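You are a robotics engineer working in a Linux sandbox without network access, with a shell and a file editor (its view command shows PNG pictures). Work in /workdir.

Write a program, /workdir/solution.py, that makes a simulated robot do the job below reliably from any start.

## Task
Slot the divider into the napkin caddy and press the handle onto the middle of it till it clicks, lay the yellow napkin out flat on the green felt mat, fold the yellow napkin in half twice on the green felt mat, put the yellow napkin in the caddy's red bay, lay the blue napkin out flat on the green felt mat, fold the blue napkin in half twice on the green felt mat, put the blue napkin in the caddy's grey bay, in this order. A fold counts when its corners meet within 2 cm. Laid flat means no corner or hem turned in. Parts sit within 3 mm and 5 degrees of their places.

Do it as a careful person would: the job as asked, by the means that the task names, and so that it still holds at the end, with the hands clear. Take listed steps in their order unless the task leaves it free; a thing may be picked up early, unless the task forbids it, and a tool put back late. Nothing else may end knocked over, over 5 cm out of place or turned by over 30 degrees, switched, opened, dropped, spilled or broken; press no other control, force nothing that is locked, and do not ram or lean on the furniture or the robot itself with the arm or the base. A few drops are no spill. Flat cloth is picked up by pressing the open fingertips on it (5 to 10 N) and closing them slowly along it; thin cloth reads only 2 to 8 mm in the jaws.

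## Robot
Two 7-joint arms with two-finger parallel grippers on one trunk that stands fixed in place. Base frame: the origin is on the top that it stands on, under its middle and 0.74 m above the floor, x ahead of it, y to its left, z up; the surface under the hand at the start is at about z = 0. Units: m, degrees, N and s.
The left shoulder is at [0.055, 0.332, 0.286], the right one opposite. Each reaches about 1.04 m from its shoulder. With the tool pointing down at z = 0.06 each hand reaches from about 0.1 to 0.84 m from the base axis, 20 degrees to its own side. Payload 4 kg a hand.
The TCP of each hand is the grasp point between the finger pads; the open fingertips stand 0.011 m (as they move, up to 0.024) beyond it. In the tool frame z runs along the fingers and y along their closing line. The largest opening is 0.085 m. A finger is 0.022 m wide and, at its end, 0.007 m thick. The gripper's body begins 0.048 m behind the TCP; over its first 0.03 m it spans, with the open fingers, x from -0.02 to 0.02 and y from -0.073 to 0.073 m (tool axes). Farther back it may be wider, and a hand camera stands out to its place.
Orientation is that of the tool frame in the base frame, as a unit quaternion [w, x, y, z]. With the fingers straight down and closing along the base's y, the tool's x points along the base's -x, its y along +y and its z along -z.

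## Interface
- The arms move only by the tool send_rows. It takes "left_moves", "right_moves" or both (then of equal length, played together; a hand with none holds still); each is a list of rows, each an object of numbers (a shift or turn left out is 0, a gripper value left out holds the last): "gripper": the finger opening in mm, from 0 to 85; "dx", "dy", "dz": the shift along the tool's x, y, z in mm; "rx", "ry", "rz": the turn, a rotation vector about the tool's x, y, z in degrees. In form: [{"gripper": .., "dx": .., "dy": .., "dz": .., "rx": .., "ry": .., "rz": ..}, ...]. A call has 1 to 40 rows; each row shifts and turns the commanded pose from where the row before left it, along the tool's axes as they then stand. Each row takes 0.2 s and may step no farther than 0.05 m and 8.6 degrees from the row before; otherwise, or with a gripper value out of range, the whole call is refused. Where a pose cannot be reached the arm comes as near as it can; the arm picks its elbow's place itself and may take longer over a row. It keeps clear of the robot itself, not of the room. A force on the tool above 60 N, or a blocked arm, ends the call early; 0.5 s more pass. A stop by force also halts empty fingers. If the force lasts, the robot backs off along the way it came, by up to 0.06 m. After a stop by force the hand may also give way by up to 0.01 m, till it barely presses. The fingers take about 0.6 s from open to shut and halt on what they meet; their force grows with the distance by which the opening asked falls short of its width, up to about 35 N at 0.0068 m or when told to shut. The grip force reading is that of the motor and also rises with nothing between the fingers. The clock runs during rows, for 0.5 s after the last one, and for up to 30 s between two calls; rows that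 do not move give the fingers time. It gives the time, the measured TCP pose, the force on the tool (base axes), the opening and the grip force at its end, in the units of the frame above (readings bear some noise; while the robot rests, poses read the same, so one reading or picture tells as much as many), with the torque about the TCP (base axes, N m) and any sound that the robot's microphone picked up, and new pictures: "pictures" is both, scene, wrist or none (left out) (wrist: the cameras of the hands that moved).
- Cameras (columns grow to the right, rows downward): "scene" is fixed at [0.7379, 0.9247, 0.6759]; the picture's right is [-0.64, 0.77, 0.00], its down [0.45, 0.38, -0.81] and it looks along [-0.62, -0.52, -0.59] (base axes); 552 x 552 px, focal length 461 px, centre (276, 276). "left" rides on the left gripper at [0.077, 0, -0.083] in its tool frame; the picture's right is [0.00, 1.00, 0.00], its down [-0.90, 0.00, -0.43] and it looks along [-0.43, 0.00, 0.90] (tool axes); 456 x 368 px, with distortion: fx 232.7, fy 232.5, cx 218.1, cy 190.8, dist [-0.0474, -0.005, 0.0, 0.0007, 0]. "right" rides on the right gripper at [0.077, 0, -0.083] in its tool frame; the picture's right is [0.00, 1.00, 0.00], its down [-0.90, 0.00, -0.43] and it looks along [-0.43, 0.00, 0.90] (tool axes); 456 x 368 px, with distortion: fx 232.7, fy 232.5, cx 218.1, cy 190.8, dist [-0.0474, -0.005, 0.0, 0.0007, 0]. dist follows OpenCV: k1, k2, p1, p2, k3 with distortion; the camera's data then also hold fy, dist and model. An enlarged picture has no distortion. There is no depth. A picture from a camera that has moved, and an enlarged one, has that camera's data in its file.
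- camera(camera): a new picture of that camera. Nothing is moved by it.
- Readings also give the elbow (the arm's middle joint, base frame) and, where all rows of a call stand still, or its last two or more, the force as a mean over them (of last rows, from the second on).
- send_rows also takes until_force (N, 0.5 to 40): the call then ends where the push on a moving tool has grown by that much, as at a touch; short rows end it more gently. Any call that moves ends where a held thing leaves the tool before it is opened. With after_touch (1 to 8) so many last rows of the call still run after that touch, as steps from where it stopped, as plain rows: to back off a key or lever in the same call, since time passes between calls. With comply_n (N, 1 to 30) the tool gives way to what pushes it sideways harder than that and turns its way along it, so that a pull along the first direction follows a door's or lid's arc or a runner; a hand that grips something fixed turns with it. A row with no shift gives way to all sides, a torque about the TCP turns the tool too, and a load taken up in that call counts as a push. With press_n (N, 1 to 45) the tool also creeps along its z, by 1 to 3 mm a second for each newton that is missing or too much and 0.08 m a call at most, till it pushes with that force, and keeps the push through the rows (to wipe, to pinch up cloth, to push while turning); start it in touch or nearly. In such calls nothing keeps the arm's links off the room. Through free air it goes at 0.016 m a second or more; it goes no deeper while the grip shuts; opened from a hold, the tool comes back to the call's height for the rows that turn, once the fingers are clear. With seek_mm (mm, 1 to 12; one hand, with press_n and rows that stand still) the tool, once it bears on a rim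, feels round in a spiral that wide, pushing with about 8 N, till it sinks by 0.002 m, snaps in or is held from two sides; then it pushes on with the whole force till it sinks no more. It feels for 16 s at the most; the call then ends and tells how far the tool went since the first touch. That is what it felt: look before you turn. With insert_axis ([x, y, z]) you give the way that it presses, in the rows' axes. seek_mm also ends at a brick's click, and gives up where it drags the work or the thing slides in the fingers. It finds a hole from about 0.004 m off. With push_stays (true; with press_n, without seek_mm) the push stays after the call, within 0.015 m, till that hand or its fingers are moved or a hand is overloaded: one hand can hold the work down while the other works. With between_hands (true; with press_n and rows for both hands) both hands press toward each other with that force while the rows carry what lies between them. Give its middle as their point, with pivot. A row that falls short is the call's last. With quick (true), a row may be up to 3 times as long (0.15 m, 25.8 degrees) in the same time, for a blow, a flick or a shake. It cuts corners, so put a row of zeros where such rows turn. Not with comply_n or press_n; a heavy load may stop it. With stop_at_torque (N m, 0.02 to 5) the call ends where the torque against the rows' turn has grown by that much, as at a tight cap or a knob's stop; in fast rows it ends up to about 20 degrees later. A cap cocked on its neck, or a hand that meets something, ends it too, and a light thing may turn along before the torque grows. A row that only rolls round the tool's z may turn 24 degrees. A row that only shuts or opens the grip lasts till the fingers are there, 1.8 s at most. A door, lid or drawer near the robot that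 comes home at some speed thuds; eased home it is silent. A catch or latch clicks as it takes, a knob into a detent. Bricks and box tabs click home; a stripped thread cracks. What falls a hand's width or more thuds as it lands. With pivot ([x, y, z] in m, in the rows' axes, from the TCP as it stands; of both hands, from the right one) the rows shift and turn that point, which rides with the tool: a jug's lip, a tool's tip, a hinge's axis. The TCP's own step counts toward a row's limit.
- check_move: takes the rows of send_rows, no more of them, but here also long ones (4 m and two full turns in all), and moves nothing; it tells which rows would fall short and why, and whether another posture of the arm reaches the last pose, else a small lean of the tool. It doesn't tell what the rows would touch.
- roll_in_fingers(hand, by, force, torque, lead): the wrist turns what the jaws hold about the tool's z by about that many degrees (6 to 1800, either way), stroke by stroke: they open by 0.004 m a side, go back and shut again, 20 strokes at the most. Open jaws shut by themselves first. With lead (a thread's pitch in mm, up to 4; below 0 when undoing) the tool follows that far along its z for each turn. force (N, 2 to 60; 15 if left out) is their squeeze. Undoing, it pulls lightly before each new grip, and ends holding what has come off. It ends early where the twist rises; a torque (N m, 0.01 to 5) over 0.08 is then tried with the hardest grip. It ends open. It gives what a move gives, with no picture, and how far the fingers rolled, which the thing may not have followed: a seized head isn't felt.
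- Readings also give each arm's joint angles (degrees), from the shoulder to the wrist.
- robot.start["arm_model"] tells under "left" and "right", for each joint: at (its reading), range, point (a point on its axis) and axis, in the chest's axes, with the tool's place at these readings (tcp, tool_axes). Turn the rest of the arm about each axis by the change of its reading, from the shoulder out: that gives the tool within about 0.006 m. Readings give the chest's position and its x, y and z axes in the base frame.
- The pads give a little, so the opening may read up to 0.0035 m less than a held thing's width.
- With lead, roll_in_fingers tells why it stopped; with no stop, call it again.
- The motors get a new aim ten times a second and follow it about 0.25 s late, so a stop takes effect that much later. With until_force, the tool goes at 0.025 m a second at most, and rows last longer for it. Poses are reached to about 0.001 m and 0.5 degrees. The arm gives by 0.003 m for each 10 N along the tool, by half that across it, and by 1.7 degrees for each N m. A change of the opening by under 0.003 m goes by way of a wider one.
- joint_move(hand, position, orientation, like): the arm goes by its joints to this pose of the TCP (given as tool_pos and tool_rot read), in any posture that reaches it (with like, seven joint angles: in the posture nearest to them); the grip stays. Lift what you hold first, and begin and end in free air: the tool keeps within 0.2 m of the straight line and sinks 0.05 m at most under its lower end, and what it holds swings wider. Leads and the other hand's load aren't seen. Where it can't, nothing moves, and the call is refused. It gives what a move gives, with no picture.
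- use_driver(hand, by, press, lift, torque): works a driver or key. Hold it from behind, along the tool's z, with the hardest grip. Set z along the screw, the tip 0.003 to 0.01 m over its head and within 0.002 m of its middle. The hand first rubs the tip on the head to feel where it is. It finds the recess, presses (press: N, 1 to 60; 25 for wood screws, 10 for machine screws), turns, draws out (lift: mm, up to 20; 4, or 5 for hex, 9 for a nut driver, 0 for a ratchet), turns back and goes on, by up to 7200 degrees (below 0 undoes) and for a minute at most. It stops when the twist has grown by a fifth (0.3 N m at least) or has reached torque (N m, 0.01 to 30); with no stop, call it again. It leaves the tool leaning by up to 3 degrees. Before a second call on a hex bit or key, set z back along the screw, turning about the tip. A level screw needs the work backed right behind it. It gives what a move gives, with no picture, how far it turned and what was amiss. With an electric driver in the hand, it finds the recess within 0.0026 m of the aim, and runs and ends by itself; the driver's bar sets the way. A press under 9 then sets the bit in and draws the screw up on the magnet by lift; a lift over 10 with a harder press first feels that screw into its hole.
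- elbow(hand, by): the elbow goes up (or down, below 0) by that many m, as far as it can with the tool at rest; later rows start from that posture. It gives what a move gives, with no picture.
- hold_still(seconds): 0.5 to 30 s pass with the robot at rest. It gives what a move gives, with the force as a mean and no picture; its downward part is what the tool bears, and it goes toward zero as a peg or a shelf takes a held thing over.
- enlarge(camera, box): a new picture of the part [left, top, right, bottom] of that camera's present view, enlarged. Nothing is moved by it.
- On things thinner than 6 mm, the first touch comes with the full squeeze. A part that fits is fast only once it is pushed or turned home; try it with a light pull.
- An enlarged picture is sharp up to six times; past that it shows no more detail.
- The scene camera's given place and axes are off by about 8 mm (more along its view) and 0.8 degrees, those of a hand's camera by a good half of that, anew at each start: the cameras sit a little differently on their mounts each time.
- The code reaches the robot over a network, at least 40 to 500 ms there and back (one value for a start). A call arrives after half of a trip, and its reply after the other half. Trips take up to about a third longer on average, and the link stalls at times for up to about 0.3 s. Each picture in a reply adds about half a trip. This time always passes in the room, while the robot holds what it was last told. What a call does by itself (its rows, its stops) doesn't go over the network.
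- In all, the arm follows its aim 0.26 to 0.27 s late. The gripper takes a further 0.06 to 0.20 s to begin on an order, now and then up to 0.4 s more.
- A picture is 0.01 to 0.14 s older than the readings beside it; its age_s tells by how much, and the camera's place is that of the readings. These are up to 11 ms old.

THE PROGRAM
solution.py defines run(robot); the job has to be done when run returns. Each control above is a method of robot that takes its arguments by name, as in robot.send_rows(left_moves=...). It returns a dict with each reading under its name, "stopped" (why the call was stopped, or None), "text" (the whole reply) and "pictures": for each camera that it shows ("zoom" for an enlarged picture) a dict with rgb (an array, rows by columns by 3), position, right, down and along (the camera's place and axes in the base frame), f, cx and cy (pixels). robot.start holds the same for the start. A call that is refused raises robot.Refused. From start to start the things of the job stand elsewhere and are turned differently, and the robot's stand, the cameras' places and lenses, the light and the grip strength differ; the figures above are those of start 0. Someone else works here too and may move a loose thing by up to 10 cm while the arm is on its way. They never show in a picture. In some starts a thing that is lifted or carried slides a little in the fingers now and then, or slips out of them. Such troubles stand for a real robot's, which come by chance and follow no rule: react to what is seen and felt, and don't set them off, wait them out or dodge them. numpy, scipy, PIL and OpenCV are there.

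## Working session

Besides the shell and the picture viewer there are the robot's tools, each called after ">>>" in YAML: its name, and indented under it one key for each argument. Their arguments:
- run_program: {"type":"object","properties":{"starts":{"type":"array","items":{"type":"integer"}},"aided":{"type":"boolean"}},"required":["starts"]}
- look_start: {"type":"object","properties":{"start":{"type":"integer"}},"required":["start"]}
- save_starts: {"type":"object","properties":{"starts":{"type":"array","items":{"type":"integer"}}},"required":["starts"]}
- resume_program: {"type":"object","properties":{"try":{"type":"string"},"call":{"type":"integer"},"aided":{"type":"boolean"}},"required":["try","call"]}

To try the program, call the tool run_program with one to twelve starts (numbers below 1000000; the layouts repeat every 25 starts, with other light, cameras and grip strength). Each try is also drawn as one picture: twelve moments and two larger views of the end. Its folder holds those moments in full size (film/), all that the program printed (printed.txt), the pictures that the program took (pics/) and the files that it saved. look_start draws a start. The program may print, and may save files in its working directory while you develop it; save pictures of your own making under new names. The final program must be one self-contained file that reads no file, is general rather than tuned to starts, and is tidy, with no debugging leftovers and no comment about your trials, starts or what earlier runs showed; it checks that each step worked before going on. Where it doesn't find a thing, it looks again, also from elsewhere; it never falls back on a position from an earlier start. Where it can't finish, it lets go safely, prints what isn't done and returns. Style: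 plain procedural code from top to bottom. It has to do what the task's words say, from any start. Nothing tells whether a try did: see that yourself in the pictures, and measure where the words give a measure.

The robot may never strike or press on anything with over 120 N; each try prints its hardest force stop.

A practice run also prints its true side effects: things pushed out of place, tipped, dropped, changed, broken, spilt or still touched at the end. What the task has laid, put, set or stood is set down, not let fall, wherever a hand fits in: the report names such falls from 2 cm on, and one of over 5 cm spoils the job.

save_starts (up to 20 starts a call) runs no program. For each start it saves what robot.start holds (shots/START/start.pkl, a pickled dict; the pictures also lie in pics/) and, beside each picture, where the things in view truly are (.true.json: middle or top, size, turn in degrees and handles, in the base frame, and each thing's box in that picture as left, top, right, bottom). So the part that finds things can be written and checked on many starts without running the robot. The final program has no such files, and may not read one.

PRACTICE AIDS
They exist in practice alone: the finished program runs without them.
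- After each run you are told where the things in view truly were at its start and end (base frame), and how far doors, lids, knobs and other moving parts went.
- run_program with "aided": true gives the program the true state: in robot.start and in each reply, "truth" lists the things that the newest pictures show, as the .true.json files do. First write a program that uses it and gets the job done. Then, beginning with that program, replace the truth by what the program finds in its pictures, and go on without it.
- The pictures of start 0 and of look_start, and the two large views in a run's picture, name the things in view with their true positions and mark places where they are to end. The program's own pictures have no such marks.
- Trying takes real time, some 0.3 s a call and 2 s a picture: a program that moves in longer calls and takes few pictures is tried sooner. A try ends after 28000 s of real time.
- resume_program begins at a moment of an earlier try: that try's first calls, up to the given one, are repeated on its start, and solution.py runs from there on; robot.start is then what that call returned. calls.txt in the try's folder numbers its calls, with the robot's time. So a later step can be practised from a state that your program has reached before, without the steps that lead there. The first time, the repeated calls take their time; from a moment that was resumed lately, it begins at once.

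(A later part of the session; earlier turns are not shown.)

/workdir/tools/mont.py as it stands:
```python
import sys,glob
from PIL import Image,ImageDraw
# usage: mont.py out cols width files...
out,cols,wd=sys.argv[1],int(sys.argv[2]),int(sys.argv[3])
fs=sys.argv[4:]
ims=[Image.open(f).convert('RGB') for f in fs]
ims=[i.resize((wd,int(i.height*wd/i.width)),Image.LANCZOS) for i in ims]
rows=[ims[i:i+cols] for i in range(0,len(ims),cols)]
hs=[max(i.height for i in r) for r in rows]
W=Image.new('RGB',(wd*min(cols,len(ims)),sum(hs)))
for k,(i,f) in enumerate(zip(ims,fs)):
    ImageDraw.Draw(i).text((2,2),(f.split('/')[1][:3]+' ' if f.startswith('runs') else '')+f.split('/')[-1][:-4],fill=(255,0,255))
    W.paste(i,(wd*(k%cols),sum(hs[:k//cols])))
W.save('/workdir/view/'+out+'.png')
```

```bash
cd /workdir && cat src/50_cloth.py src/60_spread.py src/80_run.py src/90_dev.py exp/u1.py
```

```text
# ---------------------------------------------------------------- seeing a napkin

CELL = 0.001
SIDE = 0.271
NAPKINS = ("yellow", "blue")


def beyond_mat(points):
    """How far points lie beyond the mat's edge; below 0 they are on it."""
    middle, axes = STATE["mat"]
    return (np.abs((np.asarray(points)[..., :2] - middle[:2]) @ axes[:2, :2]) - MAT_HALF[:2]).max(-1)


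def hull_mask(view, points, grid):
    """Which cells of a level grid lie behind the convex body round these points, as seen by a camera."""
    mask = np.zeros(view["free"].shape, np.uint8)
    cv2.fillConvexPoly(mask, cv2.convexHull(project(view, points).round().astype(np.int32)), 1)
    return sample(dict(view, free=mask), grid)[1]


def napkin_in(view, colour, middle, half=0.3, z=MAT_TOP + 0.002):
    """The napkin as seen from above: picture, mask and outline (anticlockwise, a point each mm), or None."""
    grid = level_grid(middle, half, z, CELL)
    rgb, seen = sample(view, grid)
    seen &= ~hull_mask(view, np.concatenate([corners_of(box[:2], box[2] + 0.003) for box in STATE["obstacles"]]), grid)
    smooth = cv2.GaussianBlur(rgb, (0, 0), 0.8)
    dyed = opened(coloured(smooth, colour) & seen, 1)
    body = largest(opened(closed(dyed, 5), 3))
    if body.sum() < 2500:
        return None
    near = cv2.dilate(body.astype(np.uint8), disc(8)) > 0
    mask = closed(dyed & near, 5)
    felt = opened(coloured(smooth, "felt") & seen, 2)
    if felt.sum() > 500:
        on_mat = beyond_mat(grid) < -0.004
        light = on_mat & near & seen & (smooth[..., 0] > 1.7 * np.median(smooth[felt][:, 0])) & closed(mask, 12)
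        mask = (mask & ~on_mat) | closed((dyed & near) | light, 2)
    mask = ndimage.binary_fill_holes(largest(opened(mask, 1)))
    contour = max(cv2.findContours(mask.astype(np.uint8), cv2.RETR_EXTERNAL, cv2.CHAIN_APPROX_NONE)[0], key=len)[::-1, 0]
    line = ndimage.gaussian_filter1d(grid[contour[:, 1], contour[:, 0], :2], 1.2, axis=0, mode="wrap")
    length = np.r_[0, np.cumsum(np.linalg.norm(np.diff(line, axis=0), axis=1))]
    outline = np.stack([np.interp(np.arange(0, length[-1], CELL), length, c) for c in line.T], 1)
    tint = np.subtract(*chroma(smooth))
    hidden = cv2.erode(seen.astype(np.uint8), disc(3), borderValue=0) == 0
    others = opened(coloured(smooth, NAPKINS[colour == "yellow"]) | coloured(smooth, "teal"), 3) & seen
    return {"rgb": rgb, "mask": mask, "origin": grid[0, 0, :2], "outline": outline, "middle": grid[mask][:, :2].mean(0),
            "area": mask.sum() * CELL ** 2, "hidden": hidden, "whole": (mask & hidden).sum() < 12, "eye": view["pos"],
            "paleness": 1 - tint / np.median(tint[mask]), "others": grid[others][::20, :2]}


def cell_of(napkin, xy):
    return np.clip(np.round((np.asarray(xy) - napkin["origin"]) / CELL).astype(int), 0, len(napkin["mask"]) - 1)


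def value_at(napkin, name, xy):
    cell = cell_of(napkin, xy)
    return napkin[name][cell[..., 1], cell[..., 0]]


def tips_of(napkin):
    """The outline's convex points, each with its chance of being one of the napkin's own corners.

    The stripes keep farther from a corner than from any other point of the hem.
    """
    line = napkin["outline"]

    def bend(span):
        ahead, behind = np.roll(line, -span, 0) - line, line - np.roll(line, span, 0)
        return wrap(np.degrees(np.arctan2(ahead[:, 1], ahead[:, 0]) - np.arctan2(behind[:, 1], behind[:, 0])))

    inner = cv2.erode(napkin["mask"].astype(np.uint8), disc(4)) > 0
    stripes = napkin["origin"] + CELL * np.argwhere(inner & (napkin["paleness"] > 0.3))[:, ::-1]
    sharp = bend(6) + bend(16)
    tips = []
    for i in np.flatnonzero((sharp == ndimage.maximum_filter1d(sharp, 21, mode="wrap")) & (sharp > 55)):
        sides = [unit(line[(i + 24 * way) % len(line)] - line[(i + 4 * way) % len(line)]) for way in (1, -1)]
        angle = np.degrees(np.arccos(np.clip(sides[0] @ sides[1], -1, 1)))
        plain = np.linalg.norm(stripes - line[i], axis=1).min(initial=0.04)
        chance = np.interp(plain, (0.018, 0.027), (0.15, 1)) * np.interp(sharp[i], (70, 140), (0.15, 1))
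        if not value_at(napkin, "hidden", line[i]):
            tips.append({"at": line[i], "inward": unit(sides[0] + sides[1]), "sharp": sharp[i], "angle": angle, "plain": plain, "score": chance})
    return tips


def look_at_napkin(colour, near=None):
    """Look down on the napkin with the hand that is better placed; search for it if it is not near the given point."""
    middle = STATE["mat"][0][:2]
    for lookout in middle + np.array([[0, -0.2], [0, -0.2], [0.05, 0], [0.05, -0.4], [-0.15, -0.3], [0.05, 0.1]]):
        if near is None:
            travel(REST, grip=85)
            napkin = napkin_in(snapshot("scene"), colour, middle - (0.1, 0.15), 0.38)
            near = lookout if napkin is None else napkin["middle"]
        hand = "left" if near[1] > 0.27 else "right"
        napkin = napkin_in(look_down(hand, near, 0.46 if hand == "left" else 0.36), colour, near)
        if napkin is not None and (napkin["whole"] or np.linalg.norm(napkin["middle"] - near) < 0.03):
            low, high = napkin["outline"].min(0) - 0.02, napkin["outline"].max(0) + 0.02
            box = [[x, y, 0] for x in (low[0], high[0]) for y in (low[1], high[1])]
            return napkin_in(close_up(hand, box), colour, napkin["middle"]) or napkin
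        near = None if napkin is None else napkin["middle"]
    raise Setback(f"the {colour} napkin is not in sight")


# ---------------------------------------------------------------- laying a napkin out flat

PINCH_MM = 48


def stages(ways, first, last=None):
    return {hand: way[first:last] for hand, way in ways.items()}


def on_pad_edge(s):
    """Shift a stance so that the fingertips' lower edge, not their middle, is at its place."""
    across = pose_of(s)[1][:, 0]
    return s + np.r_[0.009 * np.clip(across[2] / 0.17, -1, 1) * across, 0, 0, 0]


def touch_down(ways, width, press):
    """Come down from the second stance of each way to the first, and press there; a hand without a way keeps aside."""
    travel({hand: ways[hand][1] if hand in ways else REST[hand] for hand in HANDS}, grip=width, settle=0)
    move({hand: [on_pad_edge(way[0]) + np.r_[up * UP, 0, 0, 0] for up in (0.03, 0.003)] for hand, way in ways.items()}, step=0.02, settle=1)
    for _ in range(5):
        send({hand: [{"dz": 0.0}] * 3 for hand in ways}, press_n=press)
        if all(STATE["reply"][hand + "_contact_force"][2] > 0.6 * press for hand in ways):
            return
    raise Setback("the fingertips felt no table")


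def check_hold(hands):
    for hand in hands:
        if opening(hand) < 0.0006:
            raise Setback(f"the {hand} hand has no cloth")


def pinch(ways, width=PINCH_MM, press=6):
    """Press the open fingertips on the cloth and shut them along it."""
    touch_down(ways, width, press)
    rows = [{"gripper": float(mm)} for mm in np.linspace(width, 0, round(width / 12) + 1)[1:]] + [{"dz": 0.0}]
    send(dict.fromkeys(ways, rows), press_n=press)
    check_hold(ways)


def let_go(ways):
    """Open a little and leave the cloth by these ways."""
    set_grip(ways, 28)
    move(ways, step=0.018, settle=0)


def corner_grasp(tip):
    """The stance that pinches a tip of the outline across its middle line."""
    return stance(tip["at"] + 0.024 * tip["inward"], MAT_TOP, heading(tip["inward"]))


def plan_pair(tips, body):
    """The ways on which two hands ({hand: tip}) pinch, lift and spread their tips, and the side on which the cloth then hangs."""
    grasps = {hand: corner_grasp(tip) for hand, tip in tips.items()}
    line, middle = (grasps["left"] - grasps["right"])[:2], (grasps["left"] + grasps["right"])[:2] / 2
    swing, half = wrap(90 - heading(line)), np.linalg.norm(line) / 2
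    side = np.sign((body - middle) @ toward(heading(line) - 90))
    if DEV.get("along") and all(t["score"] > 0.8 and 75 < t["angle"] < 105 for t in tips.values()) and half > 0.1:  # DEV
        for hand, sign in (("left", 1), ("right", -1)):  # DEV
            a = heading(tips[hand]["inward"]) - sign * side * 45  # DEV
            grasps[hand] = stance(tips[hand]["at"] + 0.027 * toward(a) + 0.012 * toward(a + sign * side * 90), MAT_TOP, a + 90)  # DEV
        line, middle = (grasps["left"] - grasps["right"])[:2], (grasps["left"] + grasps["right"])[:2] / 2; half = np.linalg.norm(line) / 2  # DEV
    if abs(swing) > 110:
        return np.inf, None, side
    hold, wanted = np.array([0.32, STATE["mat"][0][1] - 0.04]), {}
    for hand, sign in (("left", 1), ("right", -1)):
        twist = np.clip(wrap(-sign * (90 - 45 * side) - heading(tips[hand]["inward"]) - swing), -60, 60)
        wanted[hand] = [grasps[hand]] + [
            stance(middle + k * (hold - middle) + sign * radius * toward(heading(line) + k * swing), z, grasps[hand][3] + k * (swing + twist))
            for k, z, radius in ((0, 0.09, half), (0.5, 0.22, half), (1, 0.28, half), (1, 0.28, 0.185))]
    cost, ways = fit_ways(wanted, [(12, 18, 0), (15, 20, 10), (25, 20, 20), (25, 20, 20), (25, 20, 20)])
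    return cost + abs(swing) / 60, ways, side


def lay_down(side):
    """Lower the cloth that hangs from both hands while drawing it along, so that it trails out flat. Gives its middle."""
    mat, half = STATE["mat"][0], (present("left")[1] - present("right")[1]) / 2 - 0.003
    if half > 0.14:
        depth, way, y, end = 0.2, 1, mat[1] - 0.05, mat[0] + 0.16
    elif side > 0:
        depth, way, y, end = SIDE - 0.017, -1, mat[1] - 0.02, max(0.128, mat[0] - 0.09)
    else:
        depth, way, y, end = SIDE - 0.017, 1, mat[1] - 0.02, 0.41
    top, wanted = max(0.15, end - way * (depth + 0.03)), {}
    for hand, sign in (("left", 1), ("right", -1)):
        now = present(hand)
        wanted[hand] = [now] + [stance((x, y + sign * half), z, now[3]) for x, z in (
            (top, depth + 0.02), (top + way * 0.05, depth - 0.02), ((top + end) / 2, depth / 2), (end - way * 0.03, 0.025), (end, 0.012),
            (end + max(0, way) * 0.02, 0.014), (end + 0.015, 0.08))]
    cost, ways = fit_ways(wanted, [(0, 0, 0)] + [(20, 25, 22)] * 4 + [(15, 22, 18)] * 3, flips=(0,))
    dev_log("lay", half, side, cost, ways and [w[-3] for w in ways.values()])  # DEV
    if ways is None:
        raise Setback("no clear way to lay the napkin down")
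    move(stages(ways, 1, 2), step=0.025, settle=3)
    dev_snap("hang", [top, y, 0.14], 0.2)  # DEV
    check_hold(HANDS)
    move(stages(ways, 2, -2), step=0.025)
    dev_snap("laid", [end - way * 0.1, y, 0.03], 0.2); dev_mark("laid")  # DEV
    let_go(stages(ways, -2))
    return np.array([end - way * depth * 0.45, y])


def spread_by_pair(ways, side):
    """Lift the napkin by two tips, draw them apart till the cloth between them is taut, and lay it down."""
    pinch(ways)
    move(stages(ways, 1, 4), step=0.03)
    check_hold(HANDS)
    move(stages(ways, 4), step=0.004, until_force=2.2)
    check_hold(HANDS)
    return lay_down(side)


def plan_trail(hand, tip):
    """The way on which one hand lifts the napkin clear by a tip and trails it out, which leaves a corner at its far end."""
    grasp, mat, sign = corner_grasp(tip), STATE["mat"][0], 1 if hand == "left" else -1
    end = np.array([mat[0] / 2 + 0.21, mat[1] - 0.06 + sign * 0.18])
    twist = np.clip(wrap(-90 * sign - grasp[3]), -70, 70)
    wanted = [grasp, at_height(grasp, 0.12)] + [stance(end - (0, sign * back), z, grasp[3] + twist)
                                                for back, z in ((0.12, 0.36), (0.35, 0.37), (0.18, 0.18), (0.025, 0.025), (0, 0.012), (0, 0.08))]
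    return fit_ways({hand: wanted}, [(20, 20, 0), (25, 20, 20)] + [(40, 30, 30)] * 3 + [(40, 20, 20)] * 3)


def trail(ways):
    pinch(ways)
    move(stages(ways, 1, 4), step=0.035, settle=3)
    check_hold(ways)
    move(stages(ways, 4, -1), step=0.03)
    let_go(stages(ways, -1))
    return np.mean([way[4][:2] for way in ways.values()], 0)


def open_up(napkin):
    """Take the napkin by its likeliest corners, best by two neighbours, and lay it down anew. Gives its middle."""
    tips = sorted(tips_of(napkin), key=lambda tip: -tip["score"])
    tips = [tip for tip in tips if clearance(corner_grasp(tip)[:3]) > 0.035
            and np.linalg.norm(napkin["others"] - corner_grasp(tip)[:2], axis=1).min(initial=1) > 0.035]
    choices = [(0.25 * tip["score"], [tip]) for tip in tips]
    for i, a in enumerate(tips):
        for b in tips[:i]:
            apart = np.linalg.norm(a["at"] - b["at"])
            if apart > 0.11:
                choices.append((a["score"] * b["score"] * np.interp(apart, (0.1, 0.25, 0.283, 0.3), (0.7, 1, 1, 0.4)), [a, b]))
    for worth, chosen in sorted(choices, key=lambda choice: -choice[0]):
        if len(chosen) == 2:
            cost, ways, side = min((plan_pair(dict(zip(HANDS, pair)), napkin["middle"]) for pair in (chosen, chosen[::-1])), key=lambda p: p[0])
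        else:
            cost, ways = min((plan_trail(hand, chosen[0]) for hand in HANDS), key=lambda plan: plan[0])
        dev_log("choice", worth, [t["at"] for t in chosen], cost)  # DEV
        if cost < 45:
            dev_napkin("pick", napkin, DEV["colour"], [w[0] for w in ways.values()])  # DEV
            return spread_by_pair(ways, side) if len(chosen) == 2 else trail(ways)
    raise Setback("no tip of the napkin is within reach")


def square_round_napkin(napkin):
    """The corners of the square that the napkin would fill if it lay flat."""
    line = napkin["outline"][::4]

    def misses(x):
        beyond = np.abs((line - x[:2]) @ turn("z", 500 * x[2])[:2, :2]).max(1) - SIDE / 2
        return np.r_[beyond, np.repeat(np.maximum(beyond, 0), 3)]

    middle, _, angle = cv2.minAreaRect((line * 1000).astype(np.float32))
    x = least_squares(misses, np.r_[np.array(middle) / 1000, angle / 500], loss="soft_l1", f_scale=0.002).x
    return x[:2] + SIDE / np.sqrt(2) * toward(500 * x[2] + np.arange(45, 360, 90)).T


def shortfalls(napkin, square):
    """For the square's corners and points along its sides: how far the cloth falls short, where it ends, and the way out."""
    found = []
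    for a, b in zip(square, np.roll(square, -1, 0)):
        for k in (0, 0.25, 0.5, 0.75):
            ideal = a + k * (b - a)
            nearest = napkin["outline"][np.linalg.norm(napkin["outline"] - ideal, axis=1).argmin()]
            outward = toward(heading(b - a) - 90) if k else unit(a - square.mean(0))
            found.append((0.0 if value_at(napkin, "mask", ideal) else np.linalg.norm(nearest - ideal), nearest, outward))
    return found


def stroke(start, end, press=3):
    """Stroke the cloth with shut fingertips."""
    wanted = [stance(point, z, heading(end - start)) for point, z in ((start, MAT_TOP), (start, 0.07), (end, MAT_TOP), (end, 0.07))]
    cost, ways = min((fit_ways({hand: wanted}, [(45, 20, 15)] * 4) for hand in HANDS), key=lambda plan: plan[0])
    if ways is None:
        raise Setback("that part of the napkin is out of reach")
    touch_down(ways, 0, press)
    move({hand: [present(hand, way[0][3]) + way[2] - way[0]] for hand, way in ways.items()}, step=0.006, press_n=press, settle=0)
    move(stages(ways, 3), step=0.02, settle=0)


def lay_flat(colour):
    """Open the napkin up and smooth it till it fills a square on the mat. Gives that square's corners."""
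    near, strokes = None, 0
    DEV["colour"] = colour  # DEV
    for _ in range(DEV.get("rounds", 20)):
        napkin = look_at_napkin(colour, near)
        square = square_round_napkin(napkin)
        gap, hem, outward = max(shortfalls(napkin, square), key=lambda entry: entry[0])
        dev_truth(colour + " napkin"); dev_log("area", napkin["area"], "gap", gap, "off", beyond_mat(square).max()); dev_mark("look")  # DEV
        near = napkin["middle"]
        if gap < 0.01:
            dev_napkin("flat", napkin, colour, square)  # DEV
            return square
        if gap < 0.045 and napkin["area"] > 0.87 * SIDE ** 2 and strokes < 3:
            strokes += 1
            dev_napkin("iron", napkin, colour, [*square, hem - 0.014 * outward]); dev_snap("side", near, 0.17)  # DEV
            stroke(hem - 0.014 * outward, hem + (gap - 0.004) * outward)
        else:
            near, strokes = open_up(napkin), 0
    raise Setback(f"the {colour} napkin does not come to lie flat")


# ---------------------------------------------------------------- the job

def clear_hands():
    """Set down what the hands hold, let go of it, and lift them."""
    holding = [hand for hand in HANDS if STATE["grip"][hand] == 0 and opening(hand) > 0.0005]
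    if holding:
        play({hand: track_through([present(hand), at_height(present(hand), min(0.015, present(hand)[2]))]) for hand in holding},
             step=0.005, until_force=6)
    for hand in holding:
        set_grip([hand], min(85, 1000 * opening(hand) + 25))
    play({hand: track_through([present(hand), at_height(present(hand), max(0.13, present(hand)[2]))]) for hand in HANDS}, step=0.02)


def succeeds(step, *arguments):
    """Try a step a few times, each time from a new look."""
    for _ in range(5):
        try:
            step(*arguments)
            return True
        except (Setback, STATE["robot"].Refused) as setback:
            dev_error()  # DEV
            print("Setback:", setback)
        try:
            clear_hands()
        except (Setback, STATE["robot"].Refused) as setback:
            dev_error()  # DEV
            print("Setback while letting go:", setback)
    return False


# ---------------------------------------------------------------- DEV
import pickle, os, time, traceback, sys
np.set_printoptions(precision=4, suppress=True, linewidth=220)
DEV = {"n": 0, "calls": 0, "truth": {}, "t0": time.time()}
def dev_log(*a):
    if DEV.get("offline"):
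        if DEV["offline"] > 1: print(*a)
        return
    with open("log.txt", "a") as f: print("[%d %.0fs]" % (DEV["calls"], STATE["reply"]["t"]), *[round(float(x), 4) if isinstance(x, (float, np.floating)) else x for x in a], file=f)
def dev_view(view):
    DEV["n"] += 1
    view["id"] = "%03d_%s_%s" % (DEV["calls"], view["camera"], sys._getframe(2).f_code.co_name)
    view["truth"] = dict(DEV["truth"]); view["mat"] = STATE.get("mat"); view["caddy"] = STATE.get("caddy")
    os.makedirs("v", exist_ok=True)
    pickle.dump(view, open("v/%s.pkl" % view["id"], "wb"))
def dev_img(name, rgb):
    if DEV.get("offline"): DEV["img"] = rgb; return
    os.makedirs("d", exist_ok=True)
    cv2.imwrite("d/%03d_%s.png" % (DEV["calls"], name), np.clip(rgb, 0, 255).astype(np.uint8)[:, :, ::-1])
def dev_snap(name, p, half=0.2, camera="scene"):
    p = np.r_[p, 0][:3]
    v = close_up(camera, [p + half * np.array(d) for d in np.r_[np.eye(3), -np.eye(3)]])
    im = v["rgb"].copy()
    for n, t in DEV["truth"].items():
        if n.endswith("napkin"):
            for i, u in enumerate(project(v, t["own_corners"]).astype(int)):
                cv2.circle(im, tuple(map(int, u)), 3, (255, 0, 0), 1); cv2.putText(im, str(i), (int(u[0]) + 4, int(u[1]) - 4), 0, 0.45, (255, 0, 0))
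    dev_img(name, im)
def dev_truth(name, tag=""):
    t = DEV["truth"].get(name)
    if t:
        dev_log("TRUTH", tag, name, *[t[k] for k in ("own_corners", "lies_open", "top_z", "centre", "yaw", "tilt") if k in t])
    return t
def dev_mark(tag):
    dev_log("MARK", tag, "real", round(time.time() - DEV["t0"]))
    pickle.dump({k: v for k, v in STATE.items() if k != "robot"}, open("state_%03d.pkl" % DEV["calls"], "wb"))
class DevRobot:
    def __init__(self, robot):
        self.r = robot; self.start = robot.start; self.Refused = robot.Refused
        DEV["truth"].update({t["name"]: t for t in robot.start.get("truth", [])})
    def __getattr__(self, name):
        def call(**kw):
            r = getattr(self.r, name)(**kw); DEV["calls"] += 1
            DEV["truth"].update({t["name"]: t for t in r.get("truth", [])})
            if "t" in r:
                hs = [h for h in HANDS if h + "_moves" in kw or kw.get("hand") == h]
                st = [f.name for f in traceback.extract_stack()[:-1] if f.filename.endswith("solution.py") and f.name not in ("send", "play", "run")]
                extra = {k: r[k] for k in r if not k.startswith(("left_", "right_", "chest", "stopped")) and "allow" not in k and k not in ("text", "t", "truth", "pictures")}
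                with open("calls.log", "a") as f:
                    print(DEV["calls"], r["t"], ">".join(st[-3:]), [len(v) for k, v in kw.items() if k.endswith("moves")][:1], {k: v for k, v in kw.items() if not k.endswith("moves")} or "",
                          *["%s %s w%.1f F%s j%d/%d" % (h[0].upper(), ",".join("%.1f" % (1000 * x) for x in r[h + "_tool_pos"]), ",".join("%.1f" % x for x in r[h + "_contact_force"]) and 1000 * r[h + "_grip_width"], ",".join("%.1f" % x for x in r[h + "_contact_force"]), r[h + "_joint angles"][1], r[h + "_joint angles"][2]) for h in hs], (r["stopped"] or "")[:110], extra or "", file=f)
            return r
        return call
def dev_resume(robot):
    """Restore the state that was saved at the moment this run resumes from."""
    import glob
    if robot.start.get("t", 1) == 0: return False
    for f in sorted(glob.glob("/workdir/runs/*/state_*.pkl"), reverse=True):
        s = pickle.load(open(f, "rb"))
        if -0.3 < robot.start["t"] - s["reply"]["t"] < 6 and all(np.allclose(s["reply"][h + "_joint angles"], robot.start[h + "_joint angles"], atol=0.8) for h in HANDS):
            STATE.update(s); STATE.update(robot=robot, reply=robot.start); DEV["calls"] = int(f[-7:-4]); dev_log("RESUMED", f); return True
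    raise SystemExit("no state %s" % {k: v for k, v in robot.start.items() if k == "t" or "joint" in k})
def dev_napkin(name, nap, colour, picks=(), tips=None, truth=None):
    im = np.clip(nap["rgb"] * 1.4, 0, 255).astype(np.uint8).copy()
    px = lambda p: tuple(int(v) for v in cell_of(nap, np.asarray(p)[:2]))
    for p in nap["outline"][::4]: im[px(p)[::-1]] = (255, 255, 255)
    for t in tips if tips is not None else tips_of(nap):
        cv2.circle(im, px(t["at"]), 2, (0, 255, 255), 1)
        cv2.putText(im, "%d" % (100 * t["score"] if "score" in t else t["angle"]), px(t["at"] - 0.018 * t["inward"] + [-0.008, 0.004]), 0, 0.38, (0, 255, 255))
    t = (truth or DEV["truth"]).get(colour + " napkin")
    for i, c in enumerate(t["own_corners"] if t else []):
        cv2.circle(im, px(c), 4, (255, 0, 0), 1); cv2.putText(im, str(i), px(np.array(c) + [0.005, -0.003, 0]), 0, 0.45, (255, 0, 0))
    for p in picks: cv2.drawMarker(im, px(p), (255, 0, 255), cv2.MARKER_TILTED_CROSS, 8, 2)
    c = np.clip(cell_of(nap, (nap["outline"].min(0) + nap["outline"].max(0)) / 2), 200, max(200, len(im) - 200))
    dev_img(name, im[c[1] - 200:c[1] + 200, c[0] - 200:c[0] + 200])
def dev_tips(tag, hands=HANDS, half=0.05):
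    for h in hands:
        p, r = measured(h); dev_snap(tag + h[0], p + 0.024 * r[:, 2] + 0.015 * r[:, 0], half, h)
def dev_fit(name, views, pose, share):
    dev_log("fit", name, pose[0], round(heading(pose[1][:, 0]), 2), "tilt", round(np.degrees(pose[1][2, 0]), 2), round(share, 2))
    for j, v in enumerate(views):
        im = np.clip(v["rgb"] * 1.3, 0, 255).astype(np.uint8)
        for (i, w, line, sights, count), miss in zip(*DEV["seen"]):
            if w is v:
                a, b = project(v, pose[0] + line @ pose[1].T)
                for u in (a, b): cv2.circle(im, tuple(int(round(x)) for x in u), 2, (0, 128, 255), 1)
                for u, m in zip(project(v, v["pos"] + sights @ v["axes"]), miss):
                    cv2.circle(im, tuple(int(round(x)) for x in u), 1, (0, 255, 0) if abs(m) < 1.2 else (255, 0, 255), -1)
        dev_img("fit%s%d" % (name, j), im)
def dev_error():
    e = sys.exc_info()
    dev_log("ERROR", repr(e[1]), " > ".join("%s:%d" % (f.name, f.lineno) for f in traceback.extract_tb(e[2])[-5:]))
def run(robot):
    robot=DevRobot(robot);begin(robot)
    DEV['along']=int(robot.start['pictures']['scene']['rgb'].sum())%2;DEV['rounds']=7
    try:
        survey();dev_mark('survey');dev_log('along',DEV['along'])
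        STATE['fitted']=2;note_caddy(STATE['caddy'])
        while STATE['reply']['t']<330:
            DEV['rounds']=int((370-STATE['reply']['t'])/40)
            try: lay_flat('yellow');dev_mark('flat');break
            except Setback: dev_error();clear_hands()
    except Exception: dev_error()
```

```bash
cd /workdir && cat src/20_vision.py | sed -n 1,150p; cat src/30_survey.py
```

```text
# ---------------------------------------------------------------- seeing

MAT_TOP = 0.003
# Colours as ranges of log(red / green) and log(blue / green).
COLOURS = {
    "yellow": ((0.05, 0.45), (-2.5, -0.68)), "blue": ((-0.75, -0.1), (0.1, 0.7)),
    "felt": ((-0.45, -0.11), (-0.36, -0.06)), "table": ((-0.07, 0.18), (-0.3, -0.02)), "teal": ((-2, -0.55), (-0.25, 0.08)),
    "red": ((0.58, 1.3), (-0.4, 0.1)), "wood": ((0.18, 0.6), (-1.2, -0.38)), "brown": ((0.15, 0.53), (-0.42, -0.1))}
FELT = np.array([46.0, 59.0, 47.5])


def balanced(rgb, camera):
    return np.clip(np.round(rgb * STATE["gain"][camera]), 0, 255).astype(np.uint8)


def view_of(picture, camera):
    """A picture with its camera's data; for a hand's camera also the pixels that the fingers leave free."""
    view = {"camera": camera, "rgb": balanced(picture["rgb"], camera), "given_pos": np.array(picture["position"]),
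            "given_axes": np.array([picture["right"], picture["down"], picture["along"]]),
            "f": np.array([picture["f"], picture.get("fy", picture["f"])]),
            "centre": np.array([picture["cx"], picture["cy"]]) - 0.5, "dist": np.array(picture.get("dist", [0.0] * 5))}
    view["pos"], view["axes"] = mounted(view, STATE["mount"][camera])
    view["free"] = np.ones(view["rgb"].shape[:2], np.uint8)
    if camera in HANDS:
        rot = view["given_axes"].T @ CAMERA_AXES
        view["tool"] = view["given_pos"] - rot @ CAMERA_AT, rot
        jaw = opening(camera) / 2
        end = TCP_TO_TIP + 0.002 - 0.013 * (jaw / 0.0425) ** 2
        boxes = [(0.013, (jaw - 0.002, jaw + 0.016), (-0.03, end)), (0.021, (jaw - 0.002, jaw + 0.036), (-0.04, end - 0.036)),
                 (0.021, (0, 0.075), (-0.07, -0.045))]
        for side in (1, -1):
            for half, ys, zs in boxes:
                box = np.array([[x, side * y, z] for x in (-half, half) for y in ys for z in zs])
                outline = project(dict(view, dist=np.zeros(5)), view["tool"][0] + box @ rot.T)
                cv2.fillConvexPoly(view["free"], cv2.convexHull(outline.round().astype(np.int32)), 0)
    return view


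def mounted(view, error):
    """A camera's place and axes, corrected by its mounting error (shift and turn in its own axes)."""
    axes = view["given_axes"]
    return view["given_pos"] + error[:3] @ axes, Rotation.from_rotvec(error[3:]).as_matrix() @ axes


def project(view, points):
    local = (np.asarray(points) - view["pos"]) @ view["axes"].T
    xy = np.clip(local[..., :2] / np.maximum(local[..., 2:], 1e-3), -1.8, 1.8)
    k1, k2, p1, p2, _ = view["dist"]
    x, y, r2 = xy[..., 0], xy[..., 1], np.minimum((xy ** 2).sum(-1), 3)
    radial = 1 + k1 * r2 + k2 * r2 ** 2
    bent = np.stack([x * radial + 2 * p1 * x * y + p2 * (r2 + 2 * x * x), y * radial + p1 * (r2 + 2 * y * y) + 2 * p2 * x * y], -1)
    return bent * view["f"] + view["centre"]


def rays(view, pixels):
    xy = ((np.reshape(pixels, (-1, 1, 2)) - view["centre"]) / view["f"]).astype(float)
    xy = cv2.undistortPoints(xy, np.eye(3), view["dist"])[:, 0]
    return np.c_[xy, np.ones(len(xy))] @ view["axes"]


def on_level(view, pixels, z):
    d = rays(view, pixels)
    return view["pos"] + d * ((z - view["pos"][2]) / d[:, 2])[:, None]


def sample(view, points):
    """The colours at a two-dimensional array of points in the room, and which of them are in sight."""
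    pixels = project(view, points).astype(np.float32)
    rgb = cv2.remap(view["rgb"].astype(np.float32), pixels, None, cv2.INTER_LINEAR, borderMode=cv2.BORDER_REPLICATE)
    return rgb, cv2.remap(view["free"], pixels, None, cv2.INTER_NEAREST) > 0


def level_grid(middle, half, z, cell):
    ticks = np.arange(-half, half, cell)
    return np.stack(np.broadcast_arrays(middle[0] + ticks[None], middle[1] + ticks[:, None], z), -1)


def chroma(rgb):
    log = np.log(np.asarray(rgb, np.float32) + 4)
    return log[..., 0] - log[..., 1], log[..., 2] - log[..., 1]


def coloured(rgb, name):
    (red, blue), (reds, blues) = chroma(rgb), COLOURS[name]
    return (red > reds[0]) & (red < reds[1]) & (blue > blues[0]) & (blue < blues[1]) & (np.max(rgb, -1) > 16)


def disc(radius):
    return cv2.getStructuringElement(cv2.MORPH_ELLIPSE, (2 * radius + 1, 2 * radius + 1))


def opened(mask, radius):
    return cv2.morphologyEx(mask.astype(np.uint8), cv2.MORPH_OPEN, disc(radius)) > 0


def closed(mask, radius):
    return cv2.morphologyEx(mask.astype(np.uint8), cv2.MORPH_CLOSE, disc(radius)) > 0


def largest(mask):
    labels, count = ndimage.label(mask)
    return labels == 1 + np.argmax(np.bincount(labels.ravel())[1:]) if count else mask


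def snapshot(camera):
    view = view_of(STATE["robot"].camera(camera=camera)["pictures"][camera], camera)
    dev_view(view)  # DEV
    return view


def close_up(camera, points):
    """An enlarged picture of the part of a camera's view that holds these points."""
    lens = STATE["lens"][camera]
    if camera in HANDS:
        pos, rot = measured(camera)
        lens = dict(lens, given_pos=pos + rot @ CAMERA_AT, given_axes=CAMERA_AXES @ rot.T)
    lens["pos"], lens["axes"] = mounted(lens, STATE["mount"][camera])
    size = np.array(lens["rgb"].shape[1::-1])
    pixels = project(lens, np.reshape(points, (-1, 3)))
    low = np.clip(pixels.min(0), 0, size - 40)
    high = np.clip(pixels.max(0), low + 40, size)
    box = [int(v) for v in (*low, *high)]
    view = view_of(STATE["robot"].enlarge(camera=camera, box=box)["pictures"]["zoom"], camera)
    dev_view(view)  # DEV
    return view


def square_round(middle, half, z):
    return np.array([[middle[0] + a * half, middle[1] + b * half, z] for a in (-1, 1) for b in (-1, 1)])


def viewpoint(hand, target, height, yaw=None, other=None):
    """A stance from which the hand's camera looks down on a point from about this height, past its fingers."""
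    stances, costs = [], []
    for heading_ in range(-180, 180, 15):
        for slant, side in [(0, 0)] + [(s, a) for s in (8, 16, 26, 38) for a in range(0, 360, 45)]:
            s = stance((0, 0), 0, heading_, 11 * toward(heading_) + slant * toward(side))
            stances.append(s)
            costs.append(slant / 12 + (0 if yaw is None else abs(wrap(heading_ - yaw)) / 20))
    stances = np.array(stances)
    pos, rot = pose_of(stances)
    sight = rot @ [-np.sin(np.radians(11)), 0, np.cos(np.radians(11))]
    stances[:, :3] = np.r_[target[:2], 0] - height * sight - (pos + rot @ CAMERA_AT)
    return easiest(hand, stances, np.where(stances[:, 2] > 0.09, costs, np.inf), other)


def find_shape(view, layers, near, half, period=360, cell=0.003):
    """The place and turn at which a pattern of colours fits the picture best, as a pose, and its score.

    Each layer is (colour, height, rectangles). A rectangle is (x, y, half length, half width, weight)
# ---------------------------------------------------------------- finding the mat and the caddy's parts

# Half sizes. The caddy's x points to its red bay; the divider's and the handle's z point up when they are in place.
MAT_HALF = np.array([0.183, 0.173, MAT_TOP / 2])
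CADDY_HALF = np.array([0.185, 0.095, 0.02])
DIVIDER_HALF = np.array([0.107, 0.0035, 0.035])
HANDLE_HALF = np.array([0.045, 0.011, 0.011])
BAY_HALF, BAY_MIDDLE, FLOOR, RIM = 0.0875, 0.0905, 0.006, 0.04
LYING = (0.02, 0.02, 0, 0, 0, 10)
MAT_LOOKOUTS = [(0.27, 0.4), (0.3, 0.2), (0.25, 0.6)]


def felt_ends(inner, outer):
    return coloured(inner, "felt") & coloured(outer, "table") & (outer.sum(-1) > 1.5 * inner.sum(-1))


def wood_ends(inner, outer):
    return coloured(inner, "wood") & (coloured(outer, "table") | coloured(outer, "felt") | coloured(outer, "red"))


def mat_edges(eye):
    return box_outline(MAT_HALF, eye, felt_ends)


def divider_edges(eye):
    return box_outline(DIVIDER_HALF, eye, wood_ends)


def caddy_edges(eye):
    """The caddy's outline, and the lines where its walls hide or meet the bays' floors."""
    edges, inside = box_outline(CADDY_HALF, eye, wood_ends), CADDY_HALF - 0.007
    for outward in np.array([[1, 0, 0], [-1, 0, 0], [0, 1, 0], [0, -1, 0]]):
        middle, along = outward * inside, np.cross(UP, outward) * (inside - 0.012)
        middle[2] = (RIM if (eye - middle) @ outward > 0 else FLOOR) - CADDY_HALF[2]
        edges.append((middle - along, middle + along, -outward, wood_ends))
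    return edges


def rough_mat(view):
    a, b, _ = MAT_HALF
    pose, score = find_shape(view, [("felt", MAT_TOP, [(0, 0, a + 0.03, b + 0.03, -1), (0, 0, a, b, 1)])], (0.2, 0.35), 0.35, 90, 0.005)
    return (pose[0] + MAT_HALF * UP, turn("z", wrap(heading(pose[1][:, 0]), 90))) if score > 0.4 else None


def rough_caddy(view):
    a, b, _ = CADDY_HALF
    rim = [(0, 0, a + 0.04, b + 0.04, -0.4), (0, 0, a + 0.02, b + 0.02, 0), (0, 0, a, b, 1), (0, 0, a - 0.009, b - 0.009, 0)]
    floor = [(0, 0, a + 0.03, b + 0.03, -0.3), (BAY_MIDDLE, 0, BAY_HALF, BAY_HALF, 0.3)]
    pose, score = find_shape(view, [("wood", RIM, rim), ("red", FLOOR, floor)], STATE["mat"][0], 0.45, cell=0.004)
    dev_log("rough caddy", pose[0], heading(pose[1][:, 0]), score)  # DEV
    return (pose[0] + CADDY_HALF * UP, pose[1]) if score > 0.4 else None


def look_down(hand, target, height, yaw=None):
    """A picture from above a point, with the other hand out of the way."""
    aside = REST[OTHER[hand]]
    travel({hand: viewpoint(hand, target, height, yaw, aside), OTHER[hand]: aside}, settle=4, grip=85)
    return snapshot(hand)


def search(rough, view, places, name):
    """Find a thing roughly in a picture, or else in pictures from above other places."""
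    pose = rough(view)
    for place in places:
        if pose is None:
            pose = rough(look_down("left", place, 0.48))
    if pose is None:
        raise Setback(f"the {name} is not in sight")
    return pose


def note_caddy(pose):
    """Keep the caddy's pose, and the room that it and the parts fitted so far take up."""
    STATE["caddy"] = pose
    STATE["obstacles"] = [(pose[0] + z * UP, pose[1], np.array(half)) for z, half in (
        (0, CADDY_HALF), (0.021, DIVIDER_HALF[[1, 0, 2]]), (0.055, HANDLE_HALF[[1, 0, 2]]))][:1 + STATE["fitted"]]


def survey():
    """Find the mat and the caddy, and calibrate the cameras on their edges."""
    travel(REST, grip=85)
    STATE["mount"] = dict.fromkeys(CAMERAS, np.zeros(6))
    scene = snapshot("scene")
    STATE["mat"] = from_afar = search(rough_mat, scene, MAT_LOOKOUTS, "green mat")
    middle = from_afar[0][:2]
    views = [scene] + [look_down(hand, middle + offset, height, yaw) for hand, offset, height, yaw in (
        ("right", (0, 0), 0.42, 150), ("right", (0, 0), 0.36, 70), ("right", (0.06, -0.06), 0.3, -20),
        ("left", (0.1, 0.08), 0.28, -45), ("left", (0, 0), 0.46, -90))]
    STATE["mat"] = search(rough_mat, views[-1], MAT_LOOKOUTS, "green mat")
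    sights = [scene["axes"] @ unit(pose[0] - scene["pos"]) for pose in (STATE["mat"], from_afar)]
    STATE["mount"]["scene"] = np.r_[0, 0, 0, np.cross(*sights)]
    lookouts = middle + np.array([[0, 0.3], [-0.15, 0.3], [0.1, -0.2]])
    views.append(look_down("left", search(rough_caddy, scene, lookouts, "caddy")[0], 0.36, -90))
    caddy = search(rough_caddy, views[-1], lookouts, "caddy")
    views += [look_down("left", *look) for look in ((middle + (0.05, 0.1), 0.42, 10), (caddy[0], 0.3, 90), (middle + (0.03, 0.1), 0.42, 170))]
    (mat, mat_share), (caddy, caddy_share) = fit_things(
        views, [(mat_edges, STATE["mat"], LYING), (caddy_edges, caddy, LYING)], (0.035, 0.012, 0.004), calibrate=True)
    dev_log("survey", mat[0], mat_share, caddy[0], heading(caddy[1][:, 0]), caddy_share)  # DEV
    if mat_share < 0.33 or caddy_share < 0.28:
        raise Setback("the pictures do not agree on the mat and the caddy")
    STATE["mat"] = mat
    for camera in STATE["gain"]:
        samples = [sample(view, level_grid(mat[0], 0.16, MAT_TOP, 0.005)) for view in views if view["camera"] == camera]
        STATE["gain"][camera] = FELT / np.concatenate([rgb[seen & coloured(rgb, "felt")] for rgb, seen in samples] + [[FELT]]).mean(0)
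    dev_log(STATE["gain"])  # DEV
    note_caddy(caddy)


def begin(robot):
    start = robot.start
    STATE.clear()
    STATE.update(robot=robot, reply=start, obstacles=[], fitted=0, heard="", grip=dict.fromkeys(HANDS, 85),
                 mount=dict.fromkeys(CAMERAS, np.zeros(6)), gain=dict.fromkeys(CAMERAS, 1.0))
    STATE["shoulder"] = {hand: np.r_[start["arm_model"][hand]["point"][0][:2], 0] + start["chest position"] for hand in HANDS}
    STATE["aim"] = {hand: measured(hand) for hand in HANDS}
    STATE["lens"] = {camera: view_of(picture, camera) for camera, picture in start["pictures"].items()}
```

```bash
cd /workdir && cat tools/b.sh tools/log.sh tools/last.sh tools/tipstat.py tools/off.py tools/mock_spread.py tools/mock.py; ls runs | tail -20; du -sh runs; df -h /workdir | tail -1
```

```text
cd /workdir; cat exp/common.py exp/$1.py > /tmp/main.py; python3 tools/build.py dev /tmp/main.py && [ -n "$2" ] && python3 -u tools/dry.py $2 v > /tmp/dry.txt 2>&1; [ -n "$2" ] && (grep -q "dry ok" /tmp/dry.txt && tail -n 1 /tmp/dry.txt || (grep ease /tmp/dry.txt | tail -n 2; grep -v "  ease" /tmp/dry.txt | grep -v "\^\^\|~~" | tail -n 7 | cut -c1-200))
cd /workdir; date +%T; P=$(ls -d runs/* | tail -n 1 | cut -c1-8); for R in $P*; do [ -n "$2" ] && [[ ! $R =~ start($2)$ ]] && continue; echo "== $R"; sed 's/yellow napkin //;s/blue napkin //;s/np.float64//g;s/array//g;s/  */ /g' $R/log.txt | grep -v RESUMED | grep -E "${1:-.}" | cut -c1-${3:-170}; done
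cd /workdir; date +%T; R=$(ls -d runs/* | tail -n 1); grep -E "${3:-pinch \[|stopped|reach}" $R/calls.log | cut -c1-190; sed 's/yellow napkin //;s/blue napkin //' $R/log.txt | grep -v RESUMED | cut -c1-190; rm -f view/a.png; python3 tools/mont.py a ${1:-5} ${2:-340} $R/d/*.png
import sys;sys.path.insert(0,'/workdir/tools')
from off import *
R=[]
for r in sorted(glob.glob('/workdir/runs/034*')):
    r=r.split('/')[-1];state(r)
    for v,c in zip(views(r)[-2:],NAPKINS):
        t=v['truth'][c+' napkin'];n=napkin_in(v,c,t['centre'])
        C=on_level(v,project(v,t['own_corners']),0.005)[:,:2]
        for p in tips_of(n): R.append((np.linalg.norm(C-p['at'],axis=1).min(),p['plain'],p['sharp'],p['angle'],p['score']))
R=np.array(R);R=R[np.argsort(-R[:,4])]
for r in R[(R[:,4]>0.2)|(R[:,0]<0.008)]: print('%2d %2d %3d %3d %.2f'%(r[0]*1e3,r[1]*1e3,*r[2:]),end=' | ')
print(len(R))
import sys,pickle,glob,json,time;sys.path.insert(0,'/workdir/tools')
from sol import *
DEV['offline']=1
def load(n):
    class R: start=pickle.load(open(f'/workdir/shots/{n}/start.pkl','rb'))
    begin(R)
    T={}
    for c in ('scene','left','right'):
        for t in json.load(open(f'/workdir/shots/{n}/pics/000_{c}.true.json'))['things']: T[t['name']]=t
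    STATE['mat']=(np.r_[T['green felt mat']['top'][:2],0.0015],np.eye(3))
    c=T['napkin caddy'];note_caddy((np.array(c['centre']),turn('z',c['yaw']-90)))
    STATE['aim']={h:pose_of(REST[h]) for h in HANDS}
    return T
def views(run,pat='*'): return [pickle.load(open(f,'rb')) for f in sorted(glob.glob(f'/workdir/runs/{run}/v/{pat}.pkl'))]
def state(run,i=-1): STATE.update(pickle.load(open(sorted(glob.glob(f'/workdir/runs/{run}/state_*.pkl'))[i],'rb')))
import sys;sys.path.insert(0,'/workdir/tools')
from mock import *
sol.dev_napkin=lambda *a:0;DEV['colour']='x'
real_tips=tips_of
mv=sol.move
SPAN=[0.24]
def move2(ways,**k):
    if k.get('until_force')==2.2:
        sp=present('left')[1]-present('right')[1];f=max(0.01,(SPAN[0]-sp)/(0.37-sp))
        ways={h:[present(h,w[0][3])*(1-f)+f*w[0]] for h,w in ways.items()}
    return mv(ways,**k)
sol.move=move2
sol.dev_log=lambda *a: print(a[0],*(['%.2f'%a[1],len(a[2]),'%.1f'%a[3]] if a[0]=='choice' else ['%.1f'%a[3],a[4] and [w[3:].round() for w in a[4]]]),end='; ')
def go(n,name,nap):
    mock(n);STATE['fitted']=2;note_caddy(STATE['caddy']);print(n,name,end=': ');t=time.time()
    try: open_up(nap);print('ok',round(STATE['reply']['t']),round(time.time()-t,1))
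    except Exception: print(err())
for r in sorted(glob.glob('/workdir/runs/034*'))[::3]:
    r=r.split('/')[-1]
    for v,c in zip(views(r)[-2:],NAPKINS):
        state(r);go(int(r[-3:])%25,c,napkin_in(v,c,v['truth'][c+' napkin']['centre']))
for n in (1,3,10):
    mock(n);mx,my=STATE['mat'][0][:2]
    sq=lambda x,y:[(x-.135,y-.135),(x+.135,y-.135),(x+.135,y+.135),(x-.135,y+.135)]
    x=mx/2+0.21
    for name,P,use,span in (('rope',[(x,my-0.25),(x,my+0.12),(x+0.01,my)],(0,1),0.33),('tri',[(mx+.16,my-.24),(mx+.16,my+.14),(mx-.03,my-.05)],(0,1,2),0.24),
          ('far',sq(mx+.04,my-.02),(1,2),0.24),('near',sq(mx+.05,my-.02),(0,3),0.24),('one',sq(mx+.05,my-.02),(2,),0),('one',sq(mx+.05,my-.02),(0,),0)):
      for DEV['along'] in ((0,1) if len(use)==2 and len(P)==4 else (0,)):
        P=np.array(P);m=P.mean(0);SPAN[0]=span
        sol.tips_of=lambda nap:[dict(at=P[i],inward=unit(m-P[i]),score=1,angle=90) for i in use]
        go(n,name,dict(middle=m,others=np.zeros((0,2))))
from off import *
import sol
class Mock:
    Refused=KeyError
    def __init__(s):
        s.r=dict(STATE['reply']);s.pose={h:STATE['aim'][h] for h in HANDS};STATE['robot']=s;STATE['reply']=s.send_rows(left_moves=[{}])
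    def send_rows(s,**k):
        r=dict(s.r);r['stopped']=None
        for h in HANDS:
            p,m=s.pose[h];assert len(k.get(h+'_moves',[]))<=40
            for row in k.get(h+'_moves',[]):
                d=np.array([row.get(a,0) for a in ('dx','dy','dz')])/1e3;w=np.array([row.get(a,0) for a in ('rx','ry','rz')])
                assert k.get('quick') or (np.linalg.norm(d)<=0.05 and np.linalg.norm(w)<=8.6),row
                p=p+m@d;m=m@Rotation.from_rotvec(w,degrees=True).as_matrix()
                if 'gripper' in row: assert 0<=row['gripper']<=85;r[h+'_grip_width']=max(row['gripper']/1e3,0.0025)
            s.pose[h]=p,m;r[h+'_tool_pos']=list(p);r[h+'_tool_rot']=list(np.roll(Rotation.from_matrix(m).as_quat(),1))
            r[h+'_contact_force']=r[h+'_mean force']=np.array([0,0,k.get('press_n',0)]);r[h+'_elbow']=solve_arm(h,p[None],m[None])[1][0]
        r['t']+=0.5+0.2*max(len(k.get(h+'_moves',[])) for h in HANDS);s.r=r;return r
def mock(n):
    T=load(n);Mock()
    sol.snapshot=sol.close_up=sol.dev_snap=sol.dev_mark=sol.dev_tips=lambda *a,**k:None
    return T
def err():
    e=sys.exc_info();return repr(e[1])+' '+">".join("%s:%d"%(f.name,f.lineno) for f in traceback.extract_tb(e[2])[-4:])
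031_start0
031_start9
032_start9
033_start9
034_start101
034_start102
034_start103
034_start105
034_start106
034_start110
034_start112
034_start114
034_start118
034_start123
035_start201
035_start202
035_start203
035_start205
035_start210
035_start223
1.8G	runs
/dev/vda        252G  3.4G   78G   5% /
```

```bash
cd /workdir && ls runs/035_start205/d runs/035_start201/d runs/035_start210/d; python3 tools/mont.py a 4 400 runs/035_start205/d/*pick* runs/035_start201/d/*pick*
```

```text
runs/035_start201/d:
025_pick.png
036_pick.png
049_pick.png
058_hang.png
060_laid.png
065_pick.png
073_hang.png
075_laid.png
080_pick.png
093_pick.png
106_pick.png
118_pick.png
130_pick.png

runs/035_start205/d:
025_pick.png
039_pick.png
051_pick.png
059_hang.png
061_laid.png
066_pick.png
075_hang.png
077_laid.png
082_pick.png

runs/035_start210/d:
025_pick.png
038_pick.png
050_pick.png
059_hang.png
061_laid.png
066_pick.png
075_hang.png
077_laid.png
082_pick.png
094_pick.png
106_pick.png
115_hang.png
117_laid.png
122_pick.png
137_pick.png
```

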